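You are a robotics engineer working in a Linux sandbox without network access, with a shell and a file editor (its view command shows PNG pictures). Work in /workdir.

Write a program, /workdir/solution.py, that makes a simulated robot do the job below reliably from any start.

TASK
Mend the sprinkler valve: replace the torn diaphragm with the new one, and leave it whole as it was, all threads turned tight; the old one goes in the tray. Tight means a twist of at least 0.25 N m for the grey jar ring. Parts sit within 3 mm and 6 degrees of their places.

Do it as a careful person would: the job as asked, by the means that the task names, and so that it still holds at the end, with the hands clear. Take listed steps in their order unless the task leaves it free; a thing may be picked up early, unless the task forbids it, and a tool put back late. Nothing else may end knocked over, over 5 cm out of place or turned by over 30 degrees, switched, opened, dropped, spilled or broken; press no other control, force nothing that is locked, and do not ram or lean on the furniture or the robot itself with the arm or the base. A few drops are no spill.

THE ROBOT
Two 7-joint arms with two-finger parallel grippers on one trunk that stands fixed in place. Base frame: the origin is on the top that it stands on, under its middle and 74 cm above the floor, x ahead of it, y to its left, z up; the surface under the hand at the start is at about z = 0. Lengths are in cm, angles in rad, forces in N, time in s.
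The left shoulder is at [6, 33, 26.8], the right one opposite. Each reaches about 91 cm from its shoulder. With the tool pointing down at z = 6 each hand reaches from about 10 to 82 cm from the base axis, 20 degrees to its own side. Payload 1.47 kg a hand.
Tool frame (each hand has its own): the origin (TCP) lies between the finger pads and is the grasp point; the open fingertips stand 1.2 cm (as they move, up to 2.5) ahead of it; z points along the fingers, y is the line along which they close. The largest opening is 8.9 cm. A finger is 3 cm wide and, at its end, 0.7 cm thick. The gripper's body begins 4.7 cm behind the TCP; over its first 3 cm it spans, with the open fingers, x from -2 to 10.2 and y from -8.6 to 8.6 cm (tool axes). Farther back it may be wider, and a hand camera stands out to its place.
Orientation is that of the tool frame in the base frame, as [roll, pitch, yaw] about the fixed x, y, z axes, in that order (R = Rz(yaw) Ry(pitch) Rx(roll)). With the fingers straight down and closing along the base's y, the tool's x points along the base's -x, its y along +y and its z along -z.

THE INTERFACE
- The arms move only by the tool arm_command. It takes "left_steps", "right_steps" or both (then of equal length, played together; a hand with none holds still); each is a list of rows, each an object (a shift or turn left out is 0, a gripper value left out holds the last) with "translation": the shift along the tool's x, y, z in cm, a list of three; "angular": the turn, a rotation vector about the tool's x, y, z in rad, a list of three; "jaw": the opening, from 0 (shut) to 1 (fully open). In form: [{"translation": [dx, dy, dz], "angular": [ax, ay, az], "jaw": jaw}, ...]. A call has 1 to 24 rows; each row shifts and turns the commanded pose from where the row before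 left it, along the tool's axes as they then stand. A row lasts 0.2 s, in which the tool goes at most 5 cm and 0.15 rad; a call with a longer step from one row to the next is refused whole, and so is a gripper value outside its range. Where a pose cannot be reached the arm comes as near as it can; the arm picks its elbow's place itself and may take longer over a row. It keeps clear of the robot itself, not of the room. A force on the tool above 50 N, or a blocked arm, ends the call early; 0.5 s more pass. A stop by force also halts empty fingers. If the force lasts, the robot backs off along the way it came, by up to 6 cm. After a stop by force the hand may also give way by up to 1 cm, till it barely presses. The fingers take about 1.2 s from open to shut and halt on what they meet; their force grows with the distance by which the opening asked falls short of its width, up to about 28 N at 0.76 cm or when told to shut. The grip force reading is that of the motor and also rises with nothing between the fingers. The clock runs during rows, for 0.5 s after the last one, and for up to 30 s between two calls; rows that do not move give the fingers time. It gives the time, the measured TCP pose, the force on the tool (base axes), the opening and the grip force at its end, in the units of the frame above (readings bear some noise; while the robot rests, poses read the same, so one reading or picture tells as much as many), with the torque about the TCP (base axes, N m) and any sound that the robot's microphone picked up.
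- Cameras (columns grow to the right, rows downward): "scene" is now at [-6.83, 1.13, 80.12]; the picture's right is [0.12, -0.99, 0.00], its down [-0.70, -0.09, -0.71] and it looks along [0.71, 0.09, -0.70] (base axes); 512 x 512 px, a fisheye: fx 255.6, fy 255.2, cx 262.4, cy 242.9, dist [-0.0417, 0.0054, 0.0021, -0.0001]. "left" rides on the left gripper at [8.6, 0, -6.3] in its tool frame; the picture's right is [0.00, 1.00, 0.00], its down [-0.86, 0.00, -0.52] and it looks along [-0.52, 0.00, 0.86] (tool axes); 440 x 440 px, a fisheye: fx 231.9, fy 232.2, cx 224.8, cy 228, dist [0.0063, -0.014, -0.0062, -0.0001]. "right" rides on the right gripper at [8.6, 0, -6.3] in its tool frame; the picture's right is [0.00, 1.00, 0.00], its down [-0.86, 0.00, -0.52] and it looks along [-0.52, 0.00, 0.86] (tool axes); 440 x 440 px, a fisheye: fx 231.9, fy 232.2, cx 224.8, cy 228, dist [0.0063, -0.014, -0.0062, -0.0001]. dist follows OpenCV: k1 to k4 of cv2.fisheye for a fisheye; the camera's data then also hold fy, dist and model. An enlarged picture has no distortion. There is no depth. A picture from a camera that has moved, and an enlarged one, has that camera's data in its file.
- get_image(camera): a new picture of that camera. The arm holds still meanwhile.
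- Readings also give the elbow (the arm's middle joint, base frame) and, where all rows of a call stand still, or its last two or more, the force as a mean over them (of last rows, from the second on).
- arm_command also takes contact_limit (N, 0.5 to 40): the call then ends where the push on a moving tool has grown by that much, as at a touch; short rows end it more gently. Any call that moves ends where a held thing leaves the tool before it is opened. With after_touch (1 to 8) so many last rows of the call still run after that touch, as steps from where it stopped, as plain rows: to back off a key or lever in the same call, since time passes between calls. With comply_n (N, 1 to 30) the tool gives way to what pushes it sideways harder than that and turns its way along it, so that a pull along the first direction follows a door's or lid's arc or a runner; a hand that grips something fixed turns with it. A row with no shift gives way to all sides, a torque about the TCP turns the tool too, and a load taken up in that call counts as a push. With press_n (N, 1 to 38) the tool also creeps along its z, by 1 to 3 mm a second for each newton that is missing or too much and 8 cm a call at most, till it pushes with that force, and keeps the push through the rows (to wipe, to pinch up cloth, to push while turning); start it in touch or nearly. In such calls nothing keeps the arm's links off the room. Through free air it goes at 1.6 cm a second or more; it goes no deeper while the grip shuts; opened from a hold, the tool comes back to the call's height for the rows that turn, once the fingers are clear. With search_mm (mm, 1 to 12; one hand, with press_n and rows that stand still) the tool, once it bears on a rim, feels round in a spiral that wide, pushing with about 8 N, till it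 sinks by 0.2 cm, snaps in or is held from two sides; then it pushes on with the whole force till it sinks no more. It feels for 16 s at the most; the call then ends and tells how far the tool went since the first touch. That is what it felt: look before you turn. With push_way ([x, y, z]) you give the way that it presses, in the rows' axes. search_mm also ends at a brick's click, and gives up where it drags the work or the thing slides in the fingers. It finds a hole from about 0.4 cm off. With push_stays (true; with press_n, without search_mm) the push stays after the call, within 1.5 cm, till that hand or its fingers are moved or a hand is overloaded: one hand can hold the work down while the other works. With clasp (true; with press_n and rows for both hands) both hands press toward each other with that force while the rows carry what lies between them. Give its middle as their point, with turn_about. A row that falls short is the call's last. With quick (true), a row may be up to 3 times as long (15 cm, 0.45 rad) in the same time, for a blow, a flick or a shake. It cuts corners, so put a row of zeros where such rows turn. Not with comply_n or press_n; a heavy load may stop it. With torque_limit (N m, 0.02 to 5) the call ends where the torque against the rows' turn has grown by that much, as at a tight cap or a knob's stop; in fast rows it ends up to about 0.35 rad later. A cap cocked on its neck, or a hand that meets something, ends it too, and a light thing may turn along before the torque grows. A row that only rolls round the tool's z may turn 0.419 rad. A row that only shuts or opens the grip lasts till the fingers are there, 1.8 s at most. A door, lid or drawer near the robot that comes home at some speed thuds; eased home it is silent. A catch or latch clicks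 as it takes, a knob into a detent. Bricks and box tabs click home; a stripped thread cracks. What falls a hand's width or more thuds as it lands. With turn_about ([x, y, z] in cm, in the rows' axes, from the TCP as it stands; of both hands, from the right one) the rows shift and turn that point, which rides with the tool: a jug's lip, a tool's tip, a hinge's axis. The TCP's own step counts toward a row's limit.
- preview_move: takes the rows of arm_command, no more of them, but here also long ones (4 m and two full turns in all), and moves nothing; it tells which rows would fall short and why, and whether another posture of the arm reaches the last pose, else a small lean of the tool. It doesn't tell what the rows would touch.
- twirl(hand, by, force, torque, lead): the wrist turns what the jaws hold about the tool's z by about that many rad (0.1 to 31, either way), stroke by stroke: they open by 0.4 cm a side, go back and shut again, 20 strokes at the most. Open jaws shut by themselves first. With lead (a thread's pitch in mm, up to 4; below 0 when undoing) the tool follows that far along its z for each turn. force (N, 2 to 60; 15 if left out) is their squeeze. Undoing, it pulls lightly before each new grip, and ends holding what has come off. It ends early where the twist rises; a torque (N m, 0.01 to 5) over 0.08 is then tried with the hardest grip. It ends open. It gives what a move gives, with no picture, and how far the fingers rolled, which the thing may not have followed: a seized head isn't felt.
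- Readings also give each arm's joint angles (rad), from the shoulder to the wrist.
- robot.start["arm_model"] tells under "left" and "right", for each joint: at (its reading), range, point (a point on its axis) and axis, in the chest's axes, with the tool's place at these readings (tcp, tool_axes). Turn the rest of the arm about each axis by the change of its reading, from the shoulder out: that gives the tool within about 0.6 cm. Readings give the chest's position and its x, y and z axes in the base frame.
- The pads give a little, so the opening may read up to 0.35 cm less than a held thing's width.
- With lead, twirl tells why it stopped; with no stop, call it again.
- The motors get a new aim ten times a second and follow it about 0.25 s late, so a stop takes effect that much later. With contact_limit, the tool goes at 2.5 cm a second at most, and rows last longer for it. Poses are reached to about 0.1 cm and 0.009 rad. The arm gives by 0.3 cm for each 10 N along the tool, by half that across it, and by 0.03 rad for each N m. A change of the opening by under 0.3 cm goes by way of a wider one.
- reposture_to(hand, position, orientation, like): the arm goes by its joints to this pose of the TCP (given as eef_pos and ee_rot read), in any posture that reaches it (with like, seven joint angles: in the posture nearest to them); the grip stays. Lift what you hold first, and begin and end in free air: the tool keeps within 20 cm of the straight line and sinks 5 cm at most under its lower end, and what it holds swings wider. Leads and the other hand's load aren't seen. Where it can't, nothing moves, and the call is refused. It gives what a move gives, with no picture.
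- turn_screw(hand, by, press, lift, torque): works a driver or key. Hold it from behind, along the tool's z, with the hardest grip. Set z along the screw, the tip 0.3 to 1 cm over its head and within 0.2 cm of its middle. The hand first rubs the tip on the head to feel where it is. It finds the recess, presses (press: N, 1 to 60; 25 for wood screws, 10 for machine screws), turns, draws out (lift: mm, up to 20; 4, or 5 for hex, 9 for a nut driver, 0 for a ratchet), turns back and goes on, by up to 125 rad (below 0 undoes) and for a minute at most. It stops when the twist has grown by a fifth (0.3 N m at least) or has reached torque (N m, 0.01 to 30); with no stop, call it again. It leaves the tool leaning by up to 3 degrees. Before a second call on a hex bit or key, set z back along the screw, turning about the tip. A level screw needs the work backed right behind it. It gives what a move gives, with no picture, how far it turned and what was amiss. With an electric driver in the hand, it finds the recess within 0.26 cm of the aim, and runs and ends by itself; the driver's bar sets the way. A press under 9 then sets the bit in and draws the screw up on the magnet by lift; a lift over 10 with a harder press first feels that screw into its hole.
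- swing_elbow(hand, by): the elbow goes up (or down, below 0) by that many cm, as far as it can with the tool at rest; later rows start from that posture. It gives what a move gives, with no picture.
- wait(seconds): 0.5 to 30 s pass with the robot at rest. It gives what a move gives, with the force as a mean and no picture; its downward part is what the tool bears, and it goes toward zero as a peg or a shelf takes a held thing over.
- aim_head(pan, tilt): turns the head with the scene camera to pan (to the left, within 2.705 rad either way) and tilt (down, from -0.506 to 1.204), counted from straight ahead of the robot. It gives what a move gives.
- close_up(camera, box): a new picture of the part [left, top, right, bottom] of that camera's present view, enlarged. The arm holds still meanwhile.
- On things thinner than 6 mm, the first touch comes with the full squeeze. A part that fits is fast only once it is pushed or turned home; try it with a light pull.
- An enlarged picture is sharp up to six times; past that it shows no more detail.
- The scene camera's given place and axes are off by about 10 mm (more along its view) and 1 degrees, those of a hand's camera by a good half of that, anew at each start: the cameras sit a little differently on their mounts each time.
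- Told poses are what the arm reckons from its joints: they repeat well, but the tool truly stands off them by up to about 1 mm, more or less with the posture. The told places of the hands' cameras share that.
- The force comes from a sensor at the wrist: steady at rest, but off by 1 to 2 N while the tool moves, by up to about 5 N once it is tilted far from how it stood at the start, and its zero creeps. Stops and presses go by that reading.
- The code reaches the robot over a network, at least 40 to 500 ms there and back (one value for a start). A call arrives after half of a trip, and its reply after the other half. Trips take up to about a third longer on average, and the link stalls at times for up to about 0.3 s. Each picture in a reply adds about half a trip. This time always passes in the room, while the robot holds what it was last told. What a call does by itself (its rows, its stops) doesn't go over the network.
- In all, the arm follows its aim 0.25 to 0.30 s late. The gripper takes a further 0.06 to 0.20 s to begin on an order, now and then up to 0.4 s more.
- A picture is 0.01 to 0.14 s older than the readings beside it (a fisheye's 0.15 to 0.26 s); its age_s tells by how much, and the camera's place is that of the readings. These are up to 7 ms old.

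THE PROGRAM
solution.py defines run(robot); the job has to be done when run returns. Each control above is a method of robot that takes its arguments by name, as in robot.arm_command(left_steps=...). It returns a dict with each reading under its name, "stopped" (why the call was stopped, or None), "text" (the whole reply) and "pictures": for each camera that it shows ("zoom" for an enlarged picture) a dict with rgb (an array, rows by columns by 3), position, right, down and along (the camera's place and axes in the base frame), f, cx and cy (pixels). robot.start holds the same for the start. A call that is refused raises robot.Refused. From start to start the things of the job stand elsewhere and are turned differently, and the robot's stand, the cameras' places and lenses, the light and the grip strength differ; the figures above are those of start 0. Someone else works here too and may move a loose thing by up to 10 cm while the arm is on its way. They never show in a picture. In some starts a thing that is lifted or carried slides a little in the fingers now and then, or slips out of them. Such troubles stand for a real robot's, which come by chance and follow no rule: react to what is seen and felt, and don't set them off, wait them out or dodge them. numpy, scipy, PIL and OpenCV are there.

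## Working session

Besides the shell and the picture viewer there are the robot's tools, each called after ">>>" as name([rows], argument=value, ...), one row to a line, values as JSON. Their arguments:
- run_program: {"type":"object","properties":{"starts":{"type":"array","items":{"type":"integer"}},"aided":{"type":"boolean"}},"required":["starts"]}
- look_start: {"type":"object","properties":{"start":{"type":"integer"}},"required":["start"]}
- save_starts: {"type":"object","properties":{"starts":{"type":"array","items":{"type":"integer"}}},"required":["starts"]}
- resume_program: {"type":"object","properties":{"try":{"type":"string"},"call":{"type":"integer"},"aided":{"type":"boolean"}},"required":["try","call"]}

Start 0 reads:
time_s: 0.0
left_eef_pos: [32.08, 22.45, 37.78]
left_ee_rot: [3.141, 0.0, -3.14]
left_force: [0.0, 0.0, 0.0]
left_wrist_torque: [0.0, 0.0, 0.0]
left_finger_gap: 8.88
left_gripper_force: 0.1
left_joint angles: [1.133, -0.756, -0.447, 2.161, -0.302, 1.679, -2.377]
left_elbow: [1.0, 49.0, 51.41]
right_eef_pos: [38.88, -4.7, 31.58]
right_ee_rot: [3.141, 0.0, 3.142]
right_force: [0.0, 0.0, 0.0]
right_wrist_torque: [0.0, 0.0, 0.0]
right_finger_gap: 8.88
right_gripper_force: 0.0
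right_joint angles: [0.641, -0.155, 0.065, 1.957, 0.01, 1.34, -2.44]
right_elbow: [6.3, -32.3, 56.62]
chest position: [-0.0, -0.01, 26.79]
chest axes: [[1.0, 0.0004, 0.0], [-0.0004, 1.0, 0.0], [0.0, 0.0, 1.0]]
head pan, tilt: [0.122, 0.777]
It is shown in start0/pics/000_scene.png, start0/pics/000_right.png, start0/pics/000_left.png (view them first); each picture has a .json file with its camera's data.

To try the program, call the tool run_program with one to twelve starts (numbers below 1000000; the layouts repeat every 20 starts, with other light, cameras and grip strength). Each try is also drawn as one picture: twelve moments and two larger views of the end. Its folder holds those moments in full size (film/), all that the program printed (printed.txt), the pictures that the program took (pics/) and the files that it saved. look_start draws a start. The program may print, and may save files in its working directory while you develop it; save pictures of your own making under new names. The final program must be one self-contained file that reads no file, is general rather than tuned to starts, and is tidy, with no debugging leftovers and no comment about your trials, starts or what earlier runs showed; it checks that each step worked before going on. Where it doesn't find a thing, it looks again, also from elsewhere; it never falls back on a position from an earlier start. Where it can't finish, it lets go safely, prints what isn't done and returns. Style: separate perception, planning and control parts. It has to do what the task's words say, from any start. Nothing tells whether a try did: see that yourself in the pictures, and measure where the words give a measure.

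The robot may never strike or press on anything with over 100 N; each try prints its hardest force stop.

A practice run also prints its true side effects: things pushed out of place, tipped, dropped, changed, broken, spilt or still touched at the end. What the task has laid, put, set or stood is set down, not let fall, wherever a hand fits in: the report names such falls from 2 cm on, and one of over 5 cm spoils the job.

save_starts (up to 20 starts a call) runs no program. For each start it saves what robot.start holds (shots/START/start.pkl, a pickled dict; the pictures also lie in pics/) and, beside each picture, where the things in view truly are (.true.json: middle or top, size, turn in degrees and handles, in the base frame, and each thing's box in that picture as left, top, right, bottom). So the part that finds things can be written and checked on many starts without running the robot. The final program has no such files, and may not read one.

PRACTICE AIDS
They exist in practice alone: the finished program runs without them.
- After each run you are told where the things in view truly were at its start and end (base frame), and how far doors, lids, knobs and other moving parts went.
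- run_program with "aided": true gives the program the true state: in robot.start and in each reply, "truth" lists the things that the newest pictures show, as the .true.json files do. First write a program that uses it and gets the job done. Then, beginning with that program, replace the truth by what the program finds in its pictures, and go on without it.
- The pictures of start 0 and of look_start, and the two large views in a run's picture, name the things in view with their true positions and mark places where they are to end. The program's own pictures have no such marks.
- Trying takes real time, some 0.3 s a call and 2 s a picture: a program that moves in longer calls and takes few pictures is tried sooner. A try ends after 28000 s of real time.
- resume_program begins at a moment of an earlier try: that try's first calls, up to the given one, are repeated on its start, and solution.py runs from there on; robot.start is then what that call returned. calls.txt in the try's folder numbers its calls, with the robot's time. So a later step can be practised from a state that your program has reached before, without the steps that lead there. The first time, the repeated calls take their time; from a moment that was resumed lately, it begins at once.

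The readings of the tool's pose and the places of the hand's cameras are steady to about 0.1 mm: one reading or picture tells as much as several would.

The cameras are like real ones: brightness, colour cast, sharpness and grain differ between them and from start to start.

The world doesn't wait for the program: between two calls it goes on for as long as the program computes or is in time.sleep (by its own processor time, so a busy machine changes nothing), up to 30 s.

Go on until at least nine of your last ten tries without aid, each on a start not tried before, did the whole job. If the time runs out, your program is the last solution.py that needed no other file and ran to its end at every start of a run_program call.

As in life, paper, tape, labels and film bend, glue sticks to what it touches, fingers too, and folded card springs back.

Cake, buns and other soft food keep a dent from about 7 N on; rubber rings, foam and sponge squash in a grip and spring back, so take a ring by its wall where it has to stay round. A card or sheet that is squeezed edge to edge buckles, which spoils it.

```bash
cd /workdir; ls -laR . | head -50; cat start0/pics/*.json; python3 -c "import numpy, scipy, cv2, PIL; print(numpy.__version__, scipy.__version__, cv2.__version__, PIL.__version__)"; nproc; free -g
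```

```text
.:
total 16
drwxr-xr-x  4 agent agent 4096 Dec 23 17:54 .
drwxr-xr-x 22 root  root  4096 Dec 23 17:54 ..
drwxr-xr-x  2 agent agent 4096 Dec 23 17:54 pics
drwxr-xr-x  3 agent agent 4096 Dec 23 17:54 start0

./pics:
total 8
drwxr-xr-x 2 agent agent 4096 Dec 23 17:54 .
drwxr-xr-x 4 agent agent 4096 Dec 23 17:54 ..

./start0:
total 12
drwxr-xr-x 3 agent agent 4096 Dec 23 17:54 .
drwxr-xr-x 4 agent agent 4096 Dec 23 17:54 ..
drwxr-xr-x 2 agent agent 4096 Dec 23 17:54 pics

./start0/pics:
total 904
drwxr-xr-x 2 agent agent   4096 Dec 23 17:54 .
drwxr-xr-x 3 agent agent   4096 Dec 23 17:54 ..
-rw-r--r-- 1 agent agent    268 Jan  1  1970 000_left.json
-rw-r--r-- 1 agent agent 291309 Jan  1  1970 000_left.png
-rw-r--r-- 1 agent agent    269 Jan  1  1970 000_right.json
-rw-r--r-- 1 agent agent 266991 Jan  1  1970 000_right.png
-rw-r--r-- 1 agent agent    270 Jan  1  1970 000_scene.json
-rw-r--r-- 1 agent agent 338236 Jan  1  1970 000_scene.png
{"position": [23.53, 22.5, 44.13], "right": [-0.001, 1.0, -0.0001], "down": [0.8557, 0.0009, 0.5175], "along": [0.5175, 0.0005, -0.8557], "f": 231.9, "cx": 224.8, "cy": 228.0, "fy": 232.2, "dist": [0.0063, -0.014, -0.0062, -0.0001], "model": "fisheye", "age_s": 0.196}{"position": [30.21, -4.75, 37.81], "right": [-0.0006, 1.0, 0.0004], "down": [0.8555, 0.0002, 0.5177], "along": [0.5177, 0.0006, -0.8555], "f": 231.9, "cx": 224.8, "cy": 228.0, "fy": 232.2, "dist": [0.0063, -0.014, -0.0062, -0.0001], "model": "fisheye", "age_s": 0.187}{"position": [-6.83, 1.13, 80.12], "right": [0.1228, -0.9924, 0.0], "down": [-0.6959, -0.0861, -0.713], "along": [0.7076, 0.0876, -0.7012], "f": 255.6, "cx": 262.4, "cy": 242.9, "fy": 255.2, "dist": [-0.0417, 0.0054, 0.0021, -0.0001], "model": "fisheye", "age_s": 0.171}2.3.5 1.16.1 4.12.0 12.3.0
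2
               total        used        free      shared  buff/cache   available
Mem:               3           0           3           0           0           3
Swap:              0           0           0
```

View /workdir/start0/pics/000_scene.png

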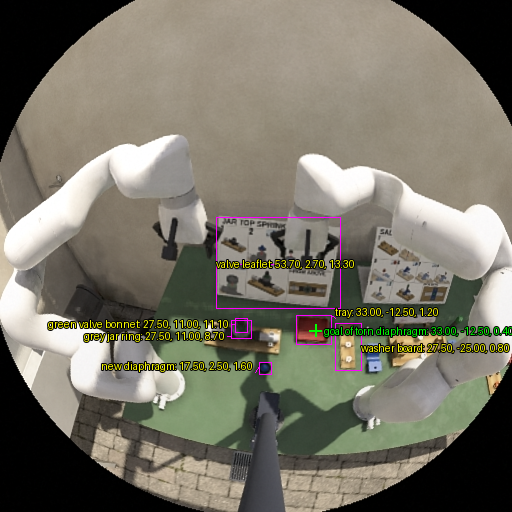

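View /workdir/start0/pics/000_right.png

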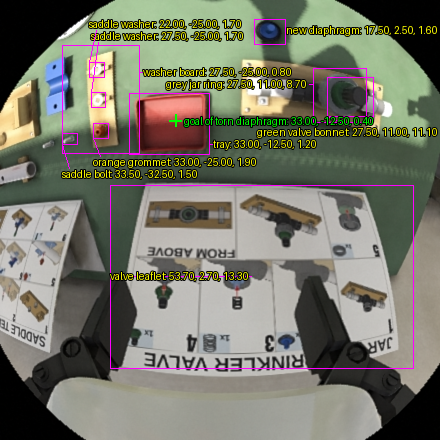

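View /workdir/start0/pics/000_left.png

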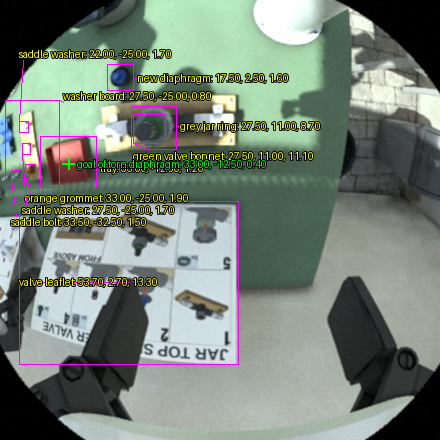

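>>> save_starts(starts=[0,1,2,3,4,5,6,7,8,9,10,11,12,13,14,15,16,17,18,19])

```text
shots/0: start.pkl, pics/000_scene.true.json, pics/000_right.true.json, pics/000_left.true.json
shots/1: start.pkl, pics/000_scene.true.json, pics/000_right.true.json, pics/000_left.true.json
shots/2: start.pkl, pics/000_scene.true.json, pics/000_right.true.json, pics/000_left.true.json
shots/3: start.pkl, pics/000_scene.true.json, pics/000_right.true.json, pics/000_left.true.json
shots/4: start.pkl, pics/000_scene.true.json, pics/000_right.true.json, pics/000_left.true.json
shots/5: start.pkl, pics/000_scene.true.json, pics/000_right.true.json, pics/000_left.true.json
shots/6: start.pkl, pics/000_scene.true.json, pics/000_right.true.json, pics/000_left.true.json
shots/7: start.pkl, pics/000_scene.true.json, pics/000_right.true.json, pics/000_left.true.json
shots/8: start.pkl, pics/000_scene.true.json, pics/000_right.true.json, pics/000_left.true.json
shots/9: start.pkl, pics/000_scene.true.json, pics/000_right.true.json, pics/000_left.true.json
shots/10: start.pkl, pics/000_scene.true.json, pics/000_right.true.json, pics/000_left.true.json
shots/11: start.pkl, pics/000_scene.true.json, pics/000_right.true.json, pics/000_left.true.json
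shots/12: start.pkl, pics/000_scene.true.json, pics/000_right.true.json, pics/000_left.true.json
shots/13: start.pkl, pics/000_scene.true.json, pics/000_right.true.json, pics/000_left.true.json
shots/14: start.pkl, pics/000_scene.true.json, pics/000_right.true.json, pics/000_left.true.json
shots/15: start.pkl, pics/000_scene.true.json, pics/000_right.true.json, pics/000_left.true.json
shots/16: start.pkl, pics/000_scene.true.json, pics/000_right.true.json, pics/000_left.true.json
shots/17: start.pkl, pics/000_scene.true.json, pics/000_right.true.json, pics/000_left.true.json
shots/18: start.pkl, pics/000_scene.true.json, pics/000_right.true.json, pics/000_left.true.json
shots/19: start.pkl, pics/000_scene.true.json, pics/000_right.true.json, pics/000_left.true.json
```

>>> look_start(start=1)

```text
time_s: 0.0
left_eef_pos: [34.9, 17.77, 37.85]
left_ee_rot: [3.142, 0.0, -3.142]
left_force: [0.0, 0.0, 0.0]
left_wrist_torque: [0.0, 0.0, 0.0]
left_finger_gap: 8.88
left_gripper_force: 0.1
left_joint angles: [1.114, -0.565, -0.433, 2.066, -0.227, 1.595, -2.407]
left_elbow: [2.82, 44.4, 54.1]
right_eef_pos: [37.81, -10.13, 36.87]
right_ee_rot: [3.14, 0.0, 3.14]
right_force: [0.0, 0.0, 0.0]
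right_wrist_torque: [0.0, 0.0, 0.0]
right_finger_gap: 8.88
right_gripper_force: 0.0
right_joint angles: [0.812, -0.29, -0.157, 1.932, -0.044, 1.494, -2.477]
right_elbow: [4.3, -36.0, 56.4]
chest position: [0.01, -0.0, 26.81]
chest axes: [[1.0, 0.0, 0.0], [0.0, 1.0, 0.0], [0.0, 0.0, 1.0]]
head pan, tilt: [0.429, 0.991]
pictures: runs/002_start1/pics/000_scene.png, runs/002_start1/pics/000_right.png, runs/002_start1/pics/000_left.png
```

```bash
cd /workdir; ls shots/0 shots/0/pics; for f in shots/0/pics/*.true.json; do echo $f; cat $f; echo; done; python3 -c "
import pickle
s=pickle.load(open('shots/0/start.pkl','rb'))
for k,v in s.items():
    if k=='pictures':
        for c,p in v.items(): print(c,{a:(b if a!='rgb' else b.shape) for a,b in p.items()})
    else: print(k,repr(v))
"
```

```text
shots/0:
pics
start.pkl

shots/0/pics:
000_left.json
000_left.png
000_left.true.json
000_right.json
000_right.png
000_right.true.json
000_scene.json
000_scene.png
000_scene.true.json
shots/0/pics/000_left.true.json
{"time_s": 0.0, "things": [{"name": "new diaphragm", "centre": [17.5, 2.5, 1.6], "size": [4.1, 4.1, 3.2], "yaw": 87.0, "tilt": 0, "foot_top_z": [0.0, 3.2], "box": [107, 64, 133, 90]}, {"name": "green valve bonnet", "centre": [27.5, 11.0, 11.1], "size": [4.8, 4.8, 5.7], "yaw": -90.0, "tilt": 0, "foot_top_z": [8.3, 14.0], "box": [133, 114, 165, 143]}, {"name": "grey jar ring", "centre": [27.5, 11.0, 8.7], "size": [5.9, 5.9, 2.0], "yaw": -90.0, "tilt": 0, "foot_top_z": [7.7, 9.7], "box": [131, 106, 176, 149]}, {"name": "scrap tray", "top": [33.0, -12.5, 0.4], "size": [10.4, 8.4], "yaw": -90.0}, {"name": "valve leaflet", "centre": [53.7, 2.7, 13.3], "size": [42.0, 19.3, 26.5], "yaw": -91.0, "tilt": 0, "foot_top_z": [0.0, 26.5], "box": [19, 201, 238, 364]}, {"name": "tray",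 "centre": [33.0, -12.5, 1.2], "size": [11.0, 9.0, 2.4], "yaw": -90.0, "tilt": 0, "foot_top_z": [0.0, 2.4], "box": [40, 136, 96, 187]}, {"name": "orange grommet", "centre": [33.0, -25.0, 1.9], "size": [2.2, 2.2, 2.1], "yaw": -90.0, "tilt": 0, "foot_top_z": [0.8, 2.9], "box": [25, 164, 35, 175]}, {"name": "saddle washer", "centre": [27.5, -25.0, 1.7], "size": [2.0, 1.9, 0.2], "yaw": -90.0, "tilt": 0, "foot_top_z": [1.6, 1.8], "box": [22, 143, 30, 154]}, {"name": "washer board", "centre": [27.5, -25.0, 0.8], "size": [5.2, 17.0, 1.6], "yaw": -90.0, "tilt": 0, "foot_top_z": [0.0, 1.6], "box": [5, 100, 59, 185]}, {"name": "saddle washer", "centre": [22.0, -25.0, 1.7], "size": [2.0, 1.9, 0.2], "yaw": -90.0, "tilt": 0, "foot_top_z": [1.6, 1.8], "box": [19, 121, 28, 132]}, {"name": "saddle bolt", "centre": [33.5, -32.5, 1.5], "size": [1.3, 1.5, 3.1], "yaw": -90.0, "tilt": 0, "foot_top_z": [0.0, 3.1], "box": [11, 170, 21, 179]}]}
shots/0/pics/000_right.true.json
{"time_s": 0.0, "things": [{"name": "new diaphragm", "centre": [17.5, 2.5, 1.6], "size": [4.1, 4.1, 3.2], "yaw": 87.0, "tilt": 0, "foot_top_z": [0.0, 3.2], "box": [254, 19, 285, 44]}, {"name": "green valve bonnet", "centre": [27.5, 11.0, 11.1], "size": [4.8, 4.8, 5.7], "yaw": -90.0, "tilt": 0, "foot_top_z": [8.3, 14.0], "box": [327, 77, 373, 116]}, {"name": "grey jar ring", "centre": [27.5, 11.0, 8.7], "size": [5.9, 5.9, 2.0], "yaw": -90.0, "tilt": 0, "foot_top_z": [7.7, 9.7], "box": [313, 68, 366, 122]}, {"name": "scrap tray", "top": [33.0, -12.5, 0.4], "size": [10.4, 8.4], "yaw": -90.0}, {"name": "valve leaflet", "centre": [53.7, 2.7, 13.3], "size": [42.0, 19.3, 26.5], "yaw": -91.0, "tilt": 0, "foot_top_z": [0.0, 26.5], "box": [110, 185, 413, 368]}, {"name": "tray", "centre": [33.0, -12.5, 1.2], "size": [11.0, 9.0, 2.4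], "yaw": -90.0, "tilt": 0, "foot_top_z": [0.0, 2.4], "box": [129, 93, 209, 154]}, {"name": "orange grommet", "centre": [33.0, -25.0, 1.9], "size": [2.2, 2.2, 2.1], "yaw": -90.0, "tilt": 0, "foot_top_z": [0.8, 2.9], "box": [93, 123, 108, 138]}, {"name": "saddle washer", "centre": [27.5, -25.0, 1.7], "size": [2.0, 1.9, 0.2], "yaw": -90.0, "tilt": 0, "foot_top_z": [1.6, 1.8], "box": [91, 92, 105, 107]}, {"name": "washer board", "centre": [27.5, -25.0, 0.8], "size": [5.2, 17.0, 1.6], "yaw": -90.0, "tilt": 0, "foot_top_z": [0.0, 1.6], "box": [62, 45, 139, 153]}, {"name": "saddle washer", "centre": [22.0, -25.0, 1.7], "size": [2.0, 1.9, 0.2], "yaw": -90.0, "tilt": 0, "foot_top_z": [1.6, 1.8], "box": [89, 62, 104, 77]}, {"name": "saddle bolt", "centre": [33.5, -32.5, 1.5], "size": [1.3, 1.5, 3.1], "yaw": -90.0, "tilt": 0, "foot_top_z": [0.0, 3.1], "box": [62, 133, 77, 144]}]}
shots/0/pics/000_scene.true.json
{"time_s": 0.0, "things": [{"name": "new diaphragm", "centre": [17.5, 2.5, 1.6], "size": [4.1, 4.1, 3.2], "yaw": 87.0, "tilt": 0, "foot_top_z": [0.0, 3.2], "box": [259, 362, 271, 374]}, {"name": "green valve bonnet", "centre": [27.5, 11.0, 11.1], "size": [4.8, 4.8, 5.7], "yaw": -90.0, "tilt": 0, "foot_top_z": [8.3, 14.0], "box": [235, 318, 247, 332]}, {"name": "grey jar ring", "centre": [27.5, 11.0, 8.7], "size": [5.9, 5.9, 2.0], "yaw": -90.0, "tilt": 0, "foot_top_z": [7.7, 9.7], "box": [231, 320, 251, 338]}, {"name": "scrap tray", "top": [33.0, -12.5, 0.4], "size": [10.4, 8.4], "yaw": -90.0}, {"name": "valve leaflet", "centre": [53.7, 2.7, 13.3], "size": [42.0, 19.3, 26.5], "yaw": -91.0, "tilt": 0, "foot_top_z": [0.0, 26.5], "box": [216, 217, 340, 308]}, {"name": "tray", "centre": [33.0, -12.5, 1.2], "size": [11.0, 9.0, 2.4], "yaw": -90.0, "tilt": 0, "foot_top_z": [0.0, 2.4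], "box": [296, 315, 331, 344]}, {"name": "orange grommet", "centre": [33.0, -25.0, 1.9], "size": [2.2, 2.2, 2.1], "yaw": -90.0, "tilt": 0, "foot_top_z": [0.8, 2.9]}, {"name": "saddle washer", "centre": [27.5, -25.0, 1.7], "size": [2.0, 1.9, 0.2], "yaw": -90.0, "tilt": 0, "foot_top_z": [1.6, 1.8]}, {"name": "washer board", "centre": [27.5, -25.0, 0.8], "size": [5.2, 17.0, 1.6], "yaw": -90.0, "tilt": 0, "foot_top_z": [0.0, 1.6], "box": [335, 323, 361, 370]}, {"name": "saddle washer", "centre": [22.0, -25.0, 1.7], "size": [2.0, 1.9, 0.2], "yaw": -90.0, "tilt": 0, "foot_top_z": [1.6, 1.8]}, {"name": "saddle bolt", "centre": [33.5, -32.5, 1.5], "size": [1.3, 1.5, 3.1], "yaw": -90.0, "tilt": 0, "foot_top_z": [0.0, 3.1]}]}
stopped None
text 'time_s: 0.0\nleft_eef_pos: [32.08, 22.45, 37.78]\nleft_ee_rot: [3.141, 0.0, -3.14]\nleft_force: [0.0, 0.0, 0.0]\nleft_wrist_torque: [0.0, 0.0, 0.0]\nleft_finger_gap: 8.88\nleft_gripper_force: 0.1\nleft_joint angles: [1.133, -0.756, -0.447, 2.161, -0.302, 1.679, -2.377]\nleft_elbow: [1.0, 49.0, 51.41]\nright_eef_pos: [38.88, -4.7, 31.58]\nright_ee_rot: [3.141, 0.0, 3.142]\nright_force: [0.0, 0.0, 0.0]\nright_wrist_torque: [0.0, 0.0, 0.0]\nright_finger_gap: 8.88\nright_gripper_force: 0.0\nright_joint angles: [0.641, -0.155, 0.065, 1.957, 0.01, 1.34, -2.44]\nright_elbow: [6.3, -32.3, 56.62]\nchest position: [-0.0, -0.01, 26.79]\nchest axes: [[1.0, 0.0004, 0.0], [-0.0004, 1.0, 0.0], [0.0, 0.0, 1.0]]\nhead pan, tilt: [0.122, 0.777]'
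time_s 0.0
left_eef_pos [32.08, 22.45, 37.78]
left_ee_rot [3.141, 0.0, -3.14]
left_force [0.0, 0.0, 0.0]
left_wrist_torque [0.0, 0.0, 0.0]
left_finger_gap 8.88
left_gripper_force 0.1
left_joint angles [1.133, -0.756, -0.447, 2.161, -0.302, 1.679, -2.377]
left_elbow [1.0, 49.0, 51.41]
right_eef_pos [38.88, -4.7, 31.58]
right_ee_rot [3.141, 0.0, 3.142]
right_force [0.0, 0.0, 0.0]
right_wrist_torque [0.0, 0.0, 0.0]
right_finger_gap 8.88
right_gripper_force 0.0
right_joint angles [0.641, -0.155, 0.065, 1.957, 0.01, 1.34, -2.44]
right_elbow [6.3, -32.3, 56.62]
chest position [-0.0, -0.01, 26.79]
chest axes [[1.0, 0.0004, 0.0], [-0.0004, 1.0, 0.0], [0.0, 0.0, 1.0]]
head pan, tilt [0.122, 0.777]
scene {'position': array([-6.83,  1.13, 80.12]), 'right': array([ 0.1228, -0.9924,  0.    ]), 'down': array([-0.6959, -0.0861, -0.713 ]), 'along': array([ 0.7076,  0.0876, -0.7012]), 'f': 255.6, 'cx': 262.4, 'cy': 242.9, 'fy': 255.2, 'dist': array([-0.0417,  0.0054,  0.0021, -0.0001]), 'model': 'fisheye', 'age_s': 0.171, 'rgb': (512, 512, 3)}
right {'position': array([30.21, -4.75, 37.81]), 'right': array([-6.e-04,  1.e+00,  4.e-04]), 'down': array([8.555e-01, 2.000e-04, 5.177e-01]), 'along': array([ 5.177e-01,  6.000e-04, -8.555e-01]), 'f': 231.9, 'cx': 224.8, 'cy': 228.0, 'fy': 232.2, 'dist': array([ 0.0063, -0.014 , -0.0062, -0.0001]), 'model': 'fisheye', 'age_s': 0.187, 'rgb': (440, 440, 3)}
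left {'position': array([23.53, 22.5 , 44.13]), 'right': array([-1.e-03,  1.e+00, -1.e-04]), 'down': array([0.8557, 0.0009, 0.5175]), 'along': array([ 5.175e-01,  5.000e-04, -8.557e-01]), 'f': 231.9, 'cx': 224.8, 'cy': 228.0, 'fy': 232.2, 'dist': array([ 0.0063, -0.014 , -0.0062, -0.0001]), 'model': 'fisheye', 'age_s': 0.196, 'rgb': (440, 440, 3)}
arm_model {'left': {'at': [1.13342, -0.7559, -0.4468, 2.16124, -0.30212, 1.6797, -2.37661], 'range': [[-3.05433, 3.05433], [-2.02458, 2.05949], [-3.05433, 3.05433], [-0.05236, 3.15905], [-3.05433, 3.05433], [-1.65806, 3.10669], [-3.05433, 3.05433]], 'point': [[6.0, 33.0, 0.0], [6.0, 33.0, 0.0], [-2.51, 51.21, 21.32], [1.0, 49.05, 24.57], [26.6, 27.72, 35.65], [26.6, 27.72, 35.65], [32.09, 22.45, 25.95]], 'axis': [[0.0, 0.0, -1.0], [0.9059, 0.4235, 0.0], [0.2905, -0.6214, -0.7276], [0.6838, 0.6667, -0.2964], [-0.7177, 0.6878, -0.1088], [0.6919, 0.722, -0.0006], [0.0003, 0.0005, 1.0]], 'slides': [False, False, False, False, False, False, False], 'tcp': [32.08, 22.45, 10.97], 'tool_axes': [[-1.0, -0.0007, 0.0003], [-0.0007, 1.0, -0.0005], [-0.0003, -0.0005, -1.0]]}, 'right': {'at': [0.63984, -0.15568, 0.06493, 1.95721, 0.0103, 1.33971, -2.44032], 'range': [[-3.05433, 3.05433], [-2.02458, 2.05949], [-3.05433, 3.05433], [-0.05236, 3.15905], [-3.05433, 3.05433], [-1.65806, 3.10669], [-3.05433, 3.05433]], 'point': [[6.0, -33.0, 0.0], [6.0, -33.0, 0.0], [2.36, -35.71, 28.95], [6.3, -32.35, 29.76], [33.07, -9.62, 29.46], [33.07, -9.62, 29.46], [38.88, -4.72, 19.76]], 'axis': [[0.0, 0.0, 1.0], [-0.597, 0.8022, 0.0], [-0.1244, -0.0926, 0.9879], [-0.6472, 0.7623, -0.0101], [0.7435, 0.6283, -0.2291], [-0.6454, 0.7638, -0.0001], [0.0, -0.0001, -1.0]], 'slides': [False, False, False, False, False, False, False], 'tcp': [38.88, -4.72, 4.78], 'tool_axes':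 [[-1.0, -0.0004, 0.0001], [-0.0004, 1.0, -0.0001], [0.0, -0.0001, -1.0]]}}
```

View /workdir/runs/002_start1/pics/000_scene.png

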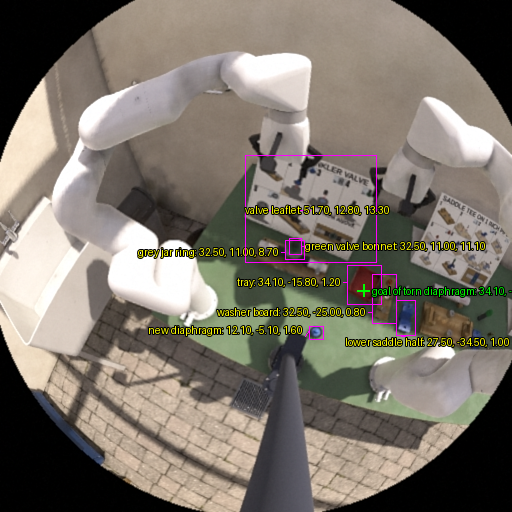

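```bash
cd /workdir; python3 -c "
import json,pickle,glob
names=set()
for i in range(20):
    T={}
    for c in ['scene','left','right']:
        for t in json.load(open(f'shots/{i}/pics/000_{c}.true.json'))['things']:
            T.setdefault(t['name'],t); names.add(t['name'])
    s=pickle.load(open(f'shots/{i}/start.pkl','rb'))
    print(i,'L',s['left_eef_pos'],'R',s['right_eef_pos'],s['head pan, tilt'],s['chest position'], s['pictures']['scene']['position'])
    for n in ['new diaphragm','green valve bonnet','grey jar ring','tray','valve leaflet','washer board']:
        if n in T: print('    ',n,T[n]['centre'],T[n]['size'],T[n]['yaw'],T[n]['tilt'])
print(names)
"
python3 -c "
from PIL import Image
for c,n in [('scene',512)]:
    for part in range(2):
        im=Image.new('RGB',(4*400,3*300))
        for k in range(10):
            i=part*10+k
            a=Image.open(f'/workdir/shots/{i}/pics/000_{c}.png').crop((56,150,456,450))
            im.paste(a,((k%4)*400,(k//4)*300))
        im.save(f'/workdir/pics/m_{c}{part}.png')
"
```

```text
0 L [32.08, 22.45, 37.78] R [38.88, -4.7, 31.58] [0.122, 0.777] [-0.0, -0.01, 26.79] [-6.83  1.13 80.12]
     new diaphragm [17.5, 2.5, 1.6] [4.1, 4.1, 3.2] 87.0 0
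     green valve bonnet [27.5, 11.0, 11.1] [4.8, 4.8, 5.7] -90.0 0
     grey jar ring [27.5, 11.0, 8.7] [5.9, 5.9, 2.0] -90.0 0
     tray [33.0, -12.5, 1.2] [11.0, 9.0, 2.4] -90.0 0
     valve leaflet [53.7, 2.7, 13.3] [42.0, 19.3, 26.5] -91.0 0
     washer board [27.5, -25.0, 0.8] [5.2, 17.0, 1.6] -90.0 0
1 L [34.9, 17.77, 37.85] R [37.81, -10.13, 36.87] [0.429, 0.991] [0.01, -0.0, 26.81] [-8.86  3.26 78.27]
     new diaphragm [12.1, -5.1, 1.6] [4.1, 4.1, 3.2] -21.0 0
     green valve bonnet [32.5, 11.0, 11.1] [4.8, 4.8, 5.7] -90.0 0
     grey jar ring [32.5, 11.0, 8.7] [5.9, 5.9, 2.0] -90.0 0
     tray [34.1, -15.8, 1.2] [11.0, 9.0, 2.4] 171.0 0
     valve leaflet [51.7, 12.8, 13.3] [42.0, 19.3, 26.5] -93.0 0
     washer board [32.5, -25.0, 0.8] [5.2, 17.0, 1.6] -90.0 0
2 L [38.04, 46.92, 35.87] R [46.19, 1.5, 31.53] [0.504, 1.201] [0.02, 0.0, 26.81] [-10.63   2.96  76.81]
     new diaphragm [8.5, 6.4, 1.6] [4.1, 4.1, 3.2] 159.0 0
     green valve bonnet [27.5, 16.0, 11.1] [4.8, 4.8, 5.7] -90.0 0
     grey jar ring [27.5, 16.0, 8.7] [5.9, 5.9, 2.0] -90.0 0
     tray [17.5, -6.9, 1.2] [11.0, 9.0, 2.4] 148.0 0
     valve leaflet [46.4, 21.7, 13.3] [42.0, 19.3, 26.5] -80.0 0
     washer board [27.5, -20.0, 0.8] [5.2, 17.0, 1.6] -90.0 0
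3 L [29.49, 25.77, 41.42] R [31.87, -3.36, 38.26] [0.117, 1.03] [0.0, -0.01, 26.81] [-8.5   0.89 77.99]
     new diaphragm [18.6, 4.8, 1.6] [4.1, 4.1, 3.2] 42.0 0
     green valve bonnet [27.5, 16.0, 11.1] [4.8, 4.8, 5.7] -90.0 0
     grey jar ring [27.5, 16.0, 8.7] [5.9, 5.9, 2.0] -90.0 0
     tray [33.0, -7.5, 1.2] [11.0, 9.0, 2.4] -90.0 0
     valve leaflet [54.7, 20.3, 13.3] [42.0, 19.3, 26.5] -85.0 0
     washer board [27.5, -20.0, 0.8] [5.2, 17.0, 1.6] -90.0 0
4 L [30.39, 24.71, 41.44] R [38.58, -6.57, 36.24] [0.009, 1.023] [0.01, 0.01, 26.8] [-8.390e+00  7.000e-02  7.803e+01]
     new diaphragm [34.6, 6.6, 1.6] [4.1, 4.1, 3.2] 142.0 0
     green valve bonnet [27.5, 11.0, 11.1] [4.8, 4.8, 5.7] -90.0 0
     grey jar ring [27.5, 11.0, 8.7] [5.9, 5.9, 2.0] -90.0 0
     tray [13.6, -7.9, 1.2] [11.0, 9.0, 2.4] 86.0 0
     valve leaflet [52.4, 19.3, 13.3] [42.0, 19.3, 26.5] -81.0 0
     washer board [27.5, -25.0, 0.8] [5.2, 17.0, 1.6] -90.0 0
5 L [20.51, 70.3, 42.1] R [46.29, -0.68, 36.74] [0.478, 1.028] [-0.01, 0.0, 26.8] [-9.28  3.49 77.99]
     new diaphragm [39.7, 10.6, 1.6] [4.1, 4.1, 3.2] 137.0 0
     green valve bonnet [32.5, 21.0, 11.1] [4.8, 4.8, 5.7] -90.0 0
     grey jar ring [32.5, 21.0, 8.7] [5.9, 5.9, 2.0] -90.0 0
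     tray [19.6, -2.8, 1.2] [11.0, 9.0, 2.4] 130.0 0
     valve leaflet [55.8, 17.5, 13.3] [42.0, 19.3, 26.5] -96.0 0
     washer board [32.5, -15.0, 0.8] [5.2, 17.0, 1.6] -90.0 0
6 L [31.99, 22.56, 39.29] R [31.89, -2.99, 36.5] [0.171, 1.042] [0.01, -0.01, 26.82] [-8.64  1.26 77.89]
     new diaphragm [32.7, -3.4, 1.6] [4.1, 4.1, 3.2] -143.0 0
     green valve bonnet [32.5, 16.0, 11.1] [4.8, 4.8, 5.7] -90.0 0
     grey jar ring [32.5, 16.0, 8.7] [5.9, 5.9, 2.0] -90.0 0
     tray [21.8, -9.5, 1.2] [11.0, 9.0, 2.4] 99.0 0
     valve leaflet [59.0, 14.1, 13.3] [42.0, 19.3, 26.5] -85.0 0
     washer board [32.5, -20.0, 0.8] [5.2, 17.0, 1.6] -90.0 0
7 L [39.59, 49.98, 31.91] R [39.02, 3.14, 32.26] [0.23, 1.201] [-0.02, -0.02, 26.82] [-10.02   1.41  76.81]
     new diaphragm [24.7, 15.7, 1.6] [4.1, 4.1, 3.2] 148.0 0
     green valve bonnet [32.5, 21.0, 11.1] [4.8, 4.8, 5.7] -90.0 0
     grey jar ring [32.5, 21.0, 8.7] [5.9, 5.9, 2.0] -90.0 0
     tray [35.9, -2.9, 1.2] [11.0, 9.0, 2.4] 161.0 0
     valve leaflet [57.3, 25.7, 13.3] [42.0, 19.3, 26.5] -95.0 0
     washer board [32.5, -15.0, 0.8] [5.2, 17.0, 1.6] -90.0 0
8 L [43.61, 44.86, 41.16] R [46.17, 2.68, 31.93] [-0.358, 0.97] [-0.01, -0.01, 26.81] [-8.5  -2.8  78.45]
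     new diaphragm [14.8, 2.9, 1.6] [4.1, 4.1, 3.2] -62.0 0
     green valve bonnet [22.5, 16.0, 11.1] [4.8, 4.8, 5.7] -90.0 0
     grey jar ring [22.5, 16.0, 8.7] [5.9, 5.9, 2.0] -90.0 0
     valve leaflet [41.6, 25.3, 13.3] [42.0, 19.3, 26.5] -76.0 0
9 L [36.86, 13.3, 41.82] R [34.88, -17.85, 36.43] [-0.033, 1.087] [0.0, -0.02, 26.78] [-8.91 -0.23 77.55]
     new diaphragm [38.8, -7.5, 1.6] [4.1, 4.1, 3.2] -168.0 0
     green valve bonnet [32.5, 6.0, 11.1] [4.8, 4.8, 5.7] -90.0 0
     grey jar ring [32.5, 6.0, 8.7] [5.9, 5.9, 2.0] -90.0 0
     tray [21.3, -16.3, 1.2] [11.0, 9.0, 2.4] 78.0 0
     valve leaflet [59.1, 0.0, 13.3] [42.0, 19.3, 26.5] -94.0 0
     washer board [32.5, -30.0, 0.8] [5.2, 17.0, 1.6] -90.0 0
10 L [37.67, 26.89, 32.85] R [38.36, -7.74, 36.15] [-0.504, 0.929] [0.03, 0.01, 26.79] [-8.74 -4.01 78.78]
     new diaphragm [9.2, -12.5, 1.6] [4.1, 4.1, 3.2] 19.0 0
     green valve bonnet [27.5, 11.0, 11.1] [4.8, 4.8, 5.7] -90.0 0
     grey jar ring [27.5, 11.0, 8.7] [5.9, 5.9, 2.0] -90.0 0
     tray [33.0, -12.5, 1.2] [11.0, 9.0, 2.4] -90.0 0
     valve leaflet [48.6, 17.5, 13.3] [42.0, 19.3, 26.5] -80.0 0
     washer board [27.5, -25.0, 0.8] [5.2, 17.0, 1.6] -90.0 0
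11 L [35.3, 16.93, 37.8] R [37.68, -10.58, 37.49] [0.283, 0.878] [0.01, -0.0, 26.79] [-7.7   2.41 79.21]
     new diaphragm [10.0, 1.4, 1.6] [4.1, 4.1, 3.2] 136.0 0
     green valve bonnet [22.5, 6.0, 11.1] [4.8, 4.8, 5.7] -90.0 0
     grey jar ring [22.5, 6.0, 8.7] [5.9, 5.9, 2.0] -90.0 0
     tray [17.6, -17.8, 1.2] [11.0, 9.0, 2.4] 20.0 0
     valve leaflet [49.9, -2.3, 13.3] [42.0, 19.3, 26.5] -90.0 0
     washer board [22.5, -30.0, 0.8] [5.2, 17.0, 1.6] -90.0 0
12 L [36.85, 27.96, 37.64] R [31.85, -3.44, 41.22] [0.367, 1.087] [-0.0, -0.0, 26.8] [-9.37  2.55 77.56]
     new diaphragm [23.7, -4.3, 1.6] [4.1, 4.1, 3.2] -105.0 0
     green valve bonnet [32.5, 16.0, 11.1] [4.8, 4.8, 5.7] -90.0 0
     grey jar ring [32.5, 16.0, 8.7] [5.9, 5.9, 2.0] -90.0 0
     tray [36.7, -4.0, 1.2] [11.0, 9.0, 2.4] -144.0 0
     valve leaflet [58.7, 2.1, 13.3] [42.0, 19.3, 26.5] -91.0 0
     washer board [32.5, -20.0, 0.8] [5.2, 17.0, 1.6] -90.0 0
13 L [36.4, 14.44, 31.75] R [37.13, -12.5, 33.54] [-0.684, 0.881] [-0.0, -0.0, 26.8] [-9.33 -5.45 79.18]
     new diaphragm [24.1, -4.0, 1.6] [4.1, 4.1, 3.2] -27.0 0
     green valve bonnet [32.5, 6.0, 11.1] [4.8, 4.8, 5.7] -90.0 0
     grey jar ring [32.5, 6.0, 8.7] [5.9, 5.9, 2.0] -90.0 0
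     tray [38.0, -17.5, 1.2] [11.0, 9.0, 2.4] -90.0 0
     valve leaflet [59.0, -2.0, 13.3] [42.0, 19.3, 26.5] -81.0 0
     washer board [32.5, -30.0, 0.8] [5.2, 17.0, 1.6] -90.0 0
14 L [38.6, 25.5, 34.37] R [50.67, -5.21, 35.67] [-0.033, 0.871] [0.01, -0.0, 26.8] [-7.33 -0.28 79.27]
     new diaphragm [20.6, 5.8, 1.6] [4.1, 4.1, 3.2] 32.0 0
     green valve bonnet [27.5, 11.0, 11.1] [4.8, 4.8, 5.7] -90.0 0
     grey jar ring [27.5, 11.0, 8.7] [5.9, 5.9, 2.0] -90.0 0
     tray [33.0, -12.5, 1.2] [11.0, 9.0, 2.4] -90.0 0
     valve leaflet [48.8, 18.0, 13.3] [42.0, 19.3, 26.5] -95.0 0
15 L [30.11, 25.06, 40.79] R [38.57, -6.89, 41.64] [-0.614, 1.201] [-0.01, 0.01, 26.81] [-10.99  -3.54  76.81]
     new diaphragm [12.7, -0.7, 1.6] [4.1, 4.1, 3.2] 118.0 0
     green valve bonnet [27.5, 11.0, 11.1] [4.8, 4.8, 5.7] -90.0 0
     grey jar ring [27.5, 11.0, 8.7] [5.9, 5.9, 2.0] -90.0 0
     tray [27.3, -7.6, 1.2] [11.0, 9.0, 2.4] -164.0 0
     valve leaflet [46.4, 17.6, 13.3] [42.0, 19.3, 26.5] -87.0 0
16 L [35.0, 17.56, 39.74] R [34.61, -18.47, 33.7] [-0.202, 0.951] [0.0, 0.0, 26.8] [-8.02 -1.64 78.6 ]
     new diaphragm [6.9, -12.4, 1.6] [4.1, 4.1, 3.2] 36.0 0
     green valve bonnet [22.5, 6.0, 11.1] [4.8, 4.8, 5.7] -90.0 0
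     grey jar ring [22.5, 6.0, 8.7] [5.9, 5.9, 2.0] -90.0 0
     tray [27.5, -15.4, 1.2] [11.0, 9.0, 2.4] -117.0 0
     valve leaflet [50.3, 0.2, 13.3] [42.0, 19.3, 26.5] -95.0 0
     washer board [22.5, -30.0, 0.8] [5.2, 17.0, 1.6] -90.0 0
17 L [41.29, 20.85, 32.22] R [34.64, -18.25, 37.3] [-0.698, 0.997] [0.02, -0.0, 26.79] [-10.02  -5.02  78.23]
     new diaphragm [21.4, -8.7, 1.6] [4.1, 4.1, 3.2] -7.0 0
     green valve bonnet [32.5, 6.0, 11.1] [4.8, 4.8, 5.7] -90.0 0
     grey jar ring [32.5, 6.0, 8.7] [5.9, 5.9, 2.0] -90.0 0
     tray [38.0, -17.5, 1.2] [11.0, 9.0, 2.4] -90.0 0
     valve leaflet [52.3, 11.6, 13.3] [42.0, 19.3, 26.5] -90.0 0
     washer board [32.5, -30.0, 0.8] [5.2, 17.0, 1.6] -90.0 0
18 L [33.36, 20.48, 38.62] R [37.54, -11.25, 38.83] [0.047, 1.004] [0.01, -0.0, 26.81] [-8.25  0.36 78.18]
     new diaphragm [11.2, -2.3, 1.6] [4.1, 4.1, 3.2] -122.0 0
     green valve bonnet [27.5, 11.0, 11.1] [4.8, 4.8, 5.7] -90.0 0
     grey jar ring [27.5, 11.0, 8.7] [5.9, 5.9, 2.0] -90.0 0
     tray [25.0, -15.1, 1.2] [11.0, 9.0, 2.4] 91.0 0
     valve leaflet [47.2, 16.8, 13.3] [42.0, 19.3, 26.5] -86.0 0
     washer board [27.5, -25.0, 0.8] [5.2, 17.0, 1.6] -90.0 0
19 L [34.09, 31.37, 35.35] R [46.17, 2.82, 34.03] [0.002, 0.798] [-0.01, 0.01, 26.8] [-6.870e+00  1.000e-02  7.993e+01]
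     new diaphragm [11.7, 3.1, 1.6] [4.1, 4.1, 3.2] -30.0 0
     green valve bonnet [27.5, 16.0, 11.1] [4.8, 4.8, 5.7] -90.0 0
     grey jar ring [27.5, 16.0, 8.7] [5.9, 5.9, 2.0] -90.0 0
     tray [33.0, -7.5, 1.2] [11.0, 9.0, 2.4] -90.0 0
     valve leaflet [54.7, 15.0, 13.3] [42.0, 19.3, 26.5] -98.0 0
     washer board [27.5, -20.0, 0.8] [5.2, 17.0, 1.6] -90.0 0
{'grey jar ring', 'new diaphragm', 'saddle washer', 'scrap tray', 'orange grommet', 'saddle bolt', 'lower saddle half', 'valve leaflet', 'washer board', 'green valve bonnet', 'tray'}
```

View /workdir/pics/m_scene0.png

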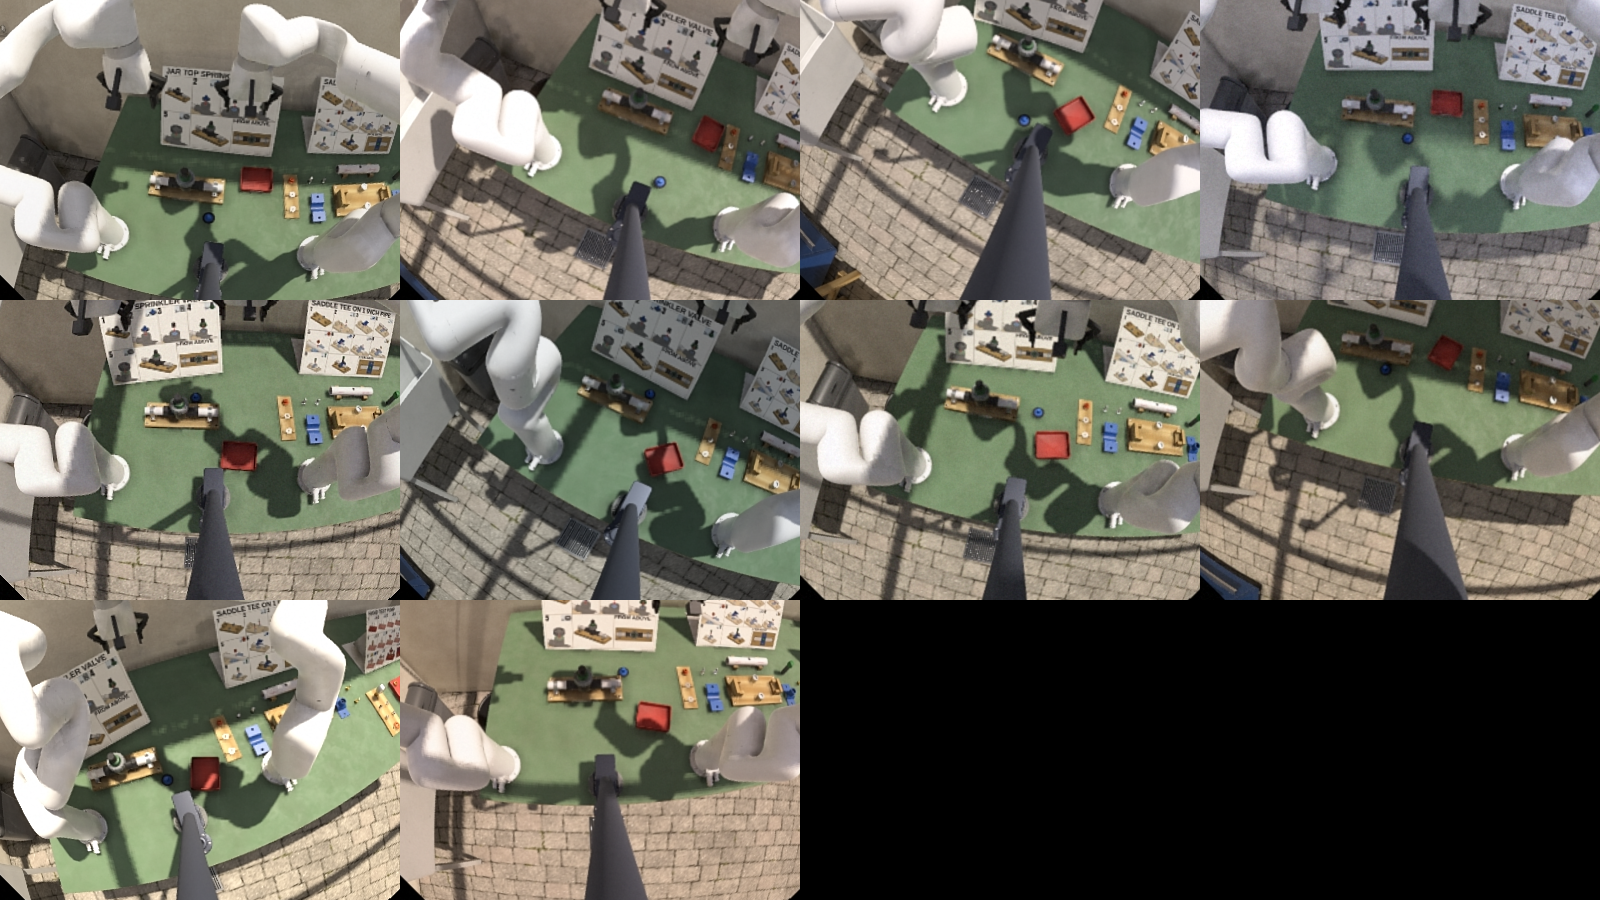

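```bash
mkdir -p /workdir/dev; cd /workdir; cat > dev/common.py <<'EOF'
import numpy as np
from scipy.spatial.transform import Rotation as Rot

class Arm:
    def __init__(s, robot, side):
        s.robot=robot; s.side=side; s.last=robot.start
    def pose(s):
        r=s.last
        return np.array(r[s.side+'_eef_pos'],float), Rot.from_euler('xyz', r[s.side+'_ee_rot']).as_matrix()
    def rows(s,p,R,step=4.5,astep=0.14,jaw=None):
        p0,R0=s.pose()
        rv=Rot.from_matrix(R0.T@R).as_rotvec()
        n=max(1,int(np.ceil(max(np.linalg.norm(p-p0)/step,np.linalg.norm(rv)/astep))))
        out=[];Rc=R0
        for i in range(n):
            row={'translation':(Rc.T@(p-p0)/n).tolist(),'angular':(rv/n).tolist()}
            if jaw is not None: row['jaw']=jaw
            out.append(row)
            Rc=Rc@Rot.from_rotvec(rv/n).as_matrix()
        return out
    def cmd(s,rows,**kw):
        for i in range(0,len(rows),24):
            s.last=s.robot.arm_command(**{s.side+'_steps':rows[i:i+24]},**kw)
            if s.last['stopped']: print('STOP',s.last['stopped']); break
        return s.last
    def go(s,p,R=None,step=4.5,jaw=None,**kw):
        if R is None: R=s.pose()[1]
        return s.cmd(s.rows(np.array(p,float),R,step=step,jaw=jaw),**kw)
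    def jaw(s,j):
        return s.cmd([{'jaw':j}])
def down(yaw=0.0,tilt=0.0):
    return Rot.from_euler('z',yaw).as_matrix()@np.diag([-1.,1,-1])@Rot.from_euler('y',tilt).as_matrix()
EOF
cat dev/common.py > solution.py; cat >> solution.py <<'EOF'
def run(robot):
    L=Arm(robot,'left');R=Arm(robot,'right')
    r=R.go([30,-30,35]); print(r['text']); print(r.keys(), r['pictures'].keys())
    r=L.go([30,35,35]); 
    r=robot.aim_head(pan=0.05,tilt=0.85); print(r['text'])
    r=robot.get_image(camera='scene')
    r=robot.close_up(camera='scene',box=[190,190,330,300]); print(r['text']); print({k:v for k,v in r['pictures']['zoom'].items() if k!='rgb'}, r['pictures']['zoom']['rgb'].shape)
    r=robot.close_up(camera='scene',box=[190,270,280,360])
    r=L.go([33,3,30],down(0,0))
    r=robot.close_up(camera='left',box=[60,130,230,300])
    r=robot.close_up(camera='left',box=[220,130,390,300])
    r=robot.close_up(camera='left',box=[130,130,320,320])
    r=L.go([22,11,22],down(0,0)); print(r['text'])
    r=robot.close_up(camera='left',box=[140,140,310,310])
    r=L.go([27.5,11,20],down(0,0)); print(r['text'])
    r=robot.close_up(camera='left',box=[140,140,310,310])
    r=L.go([17.5,2.5,20],down(0,0)); print(r['text'])
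    r=L.go([17.5,2.5,12],down(0,0)); print(r['text'])
    r=robot.close_up(camera='left',box=[165,130,285,250])
EOF
```

```text
(no output)
```

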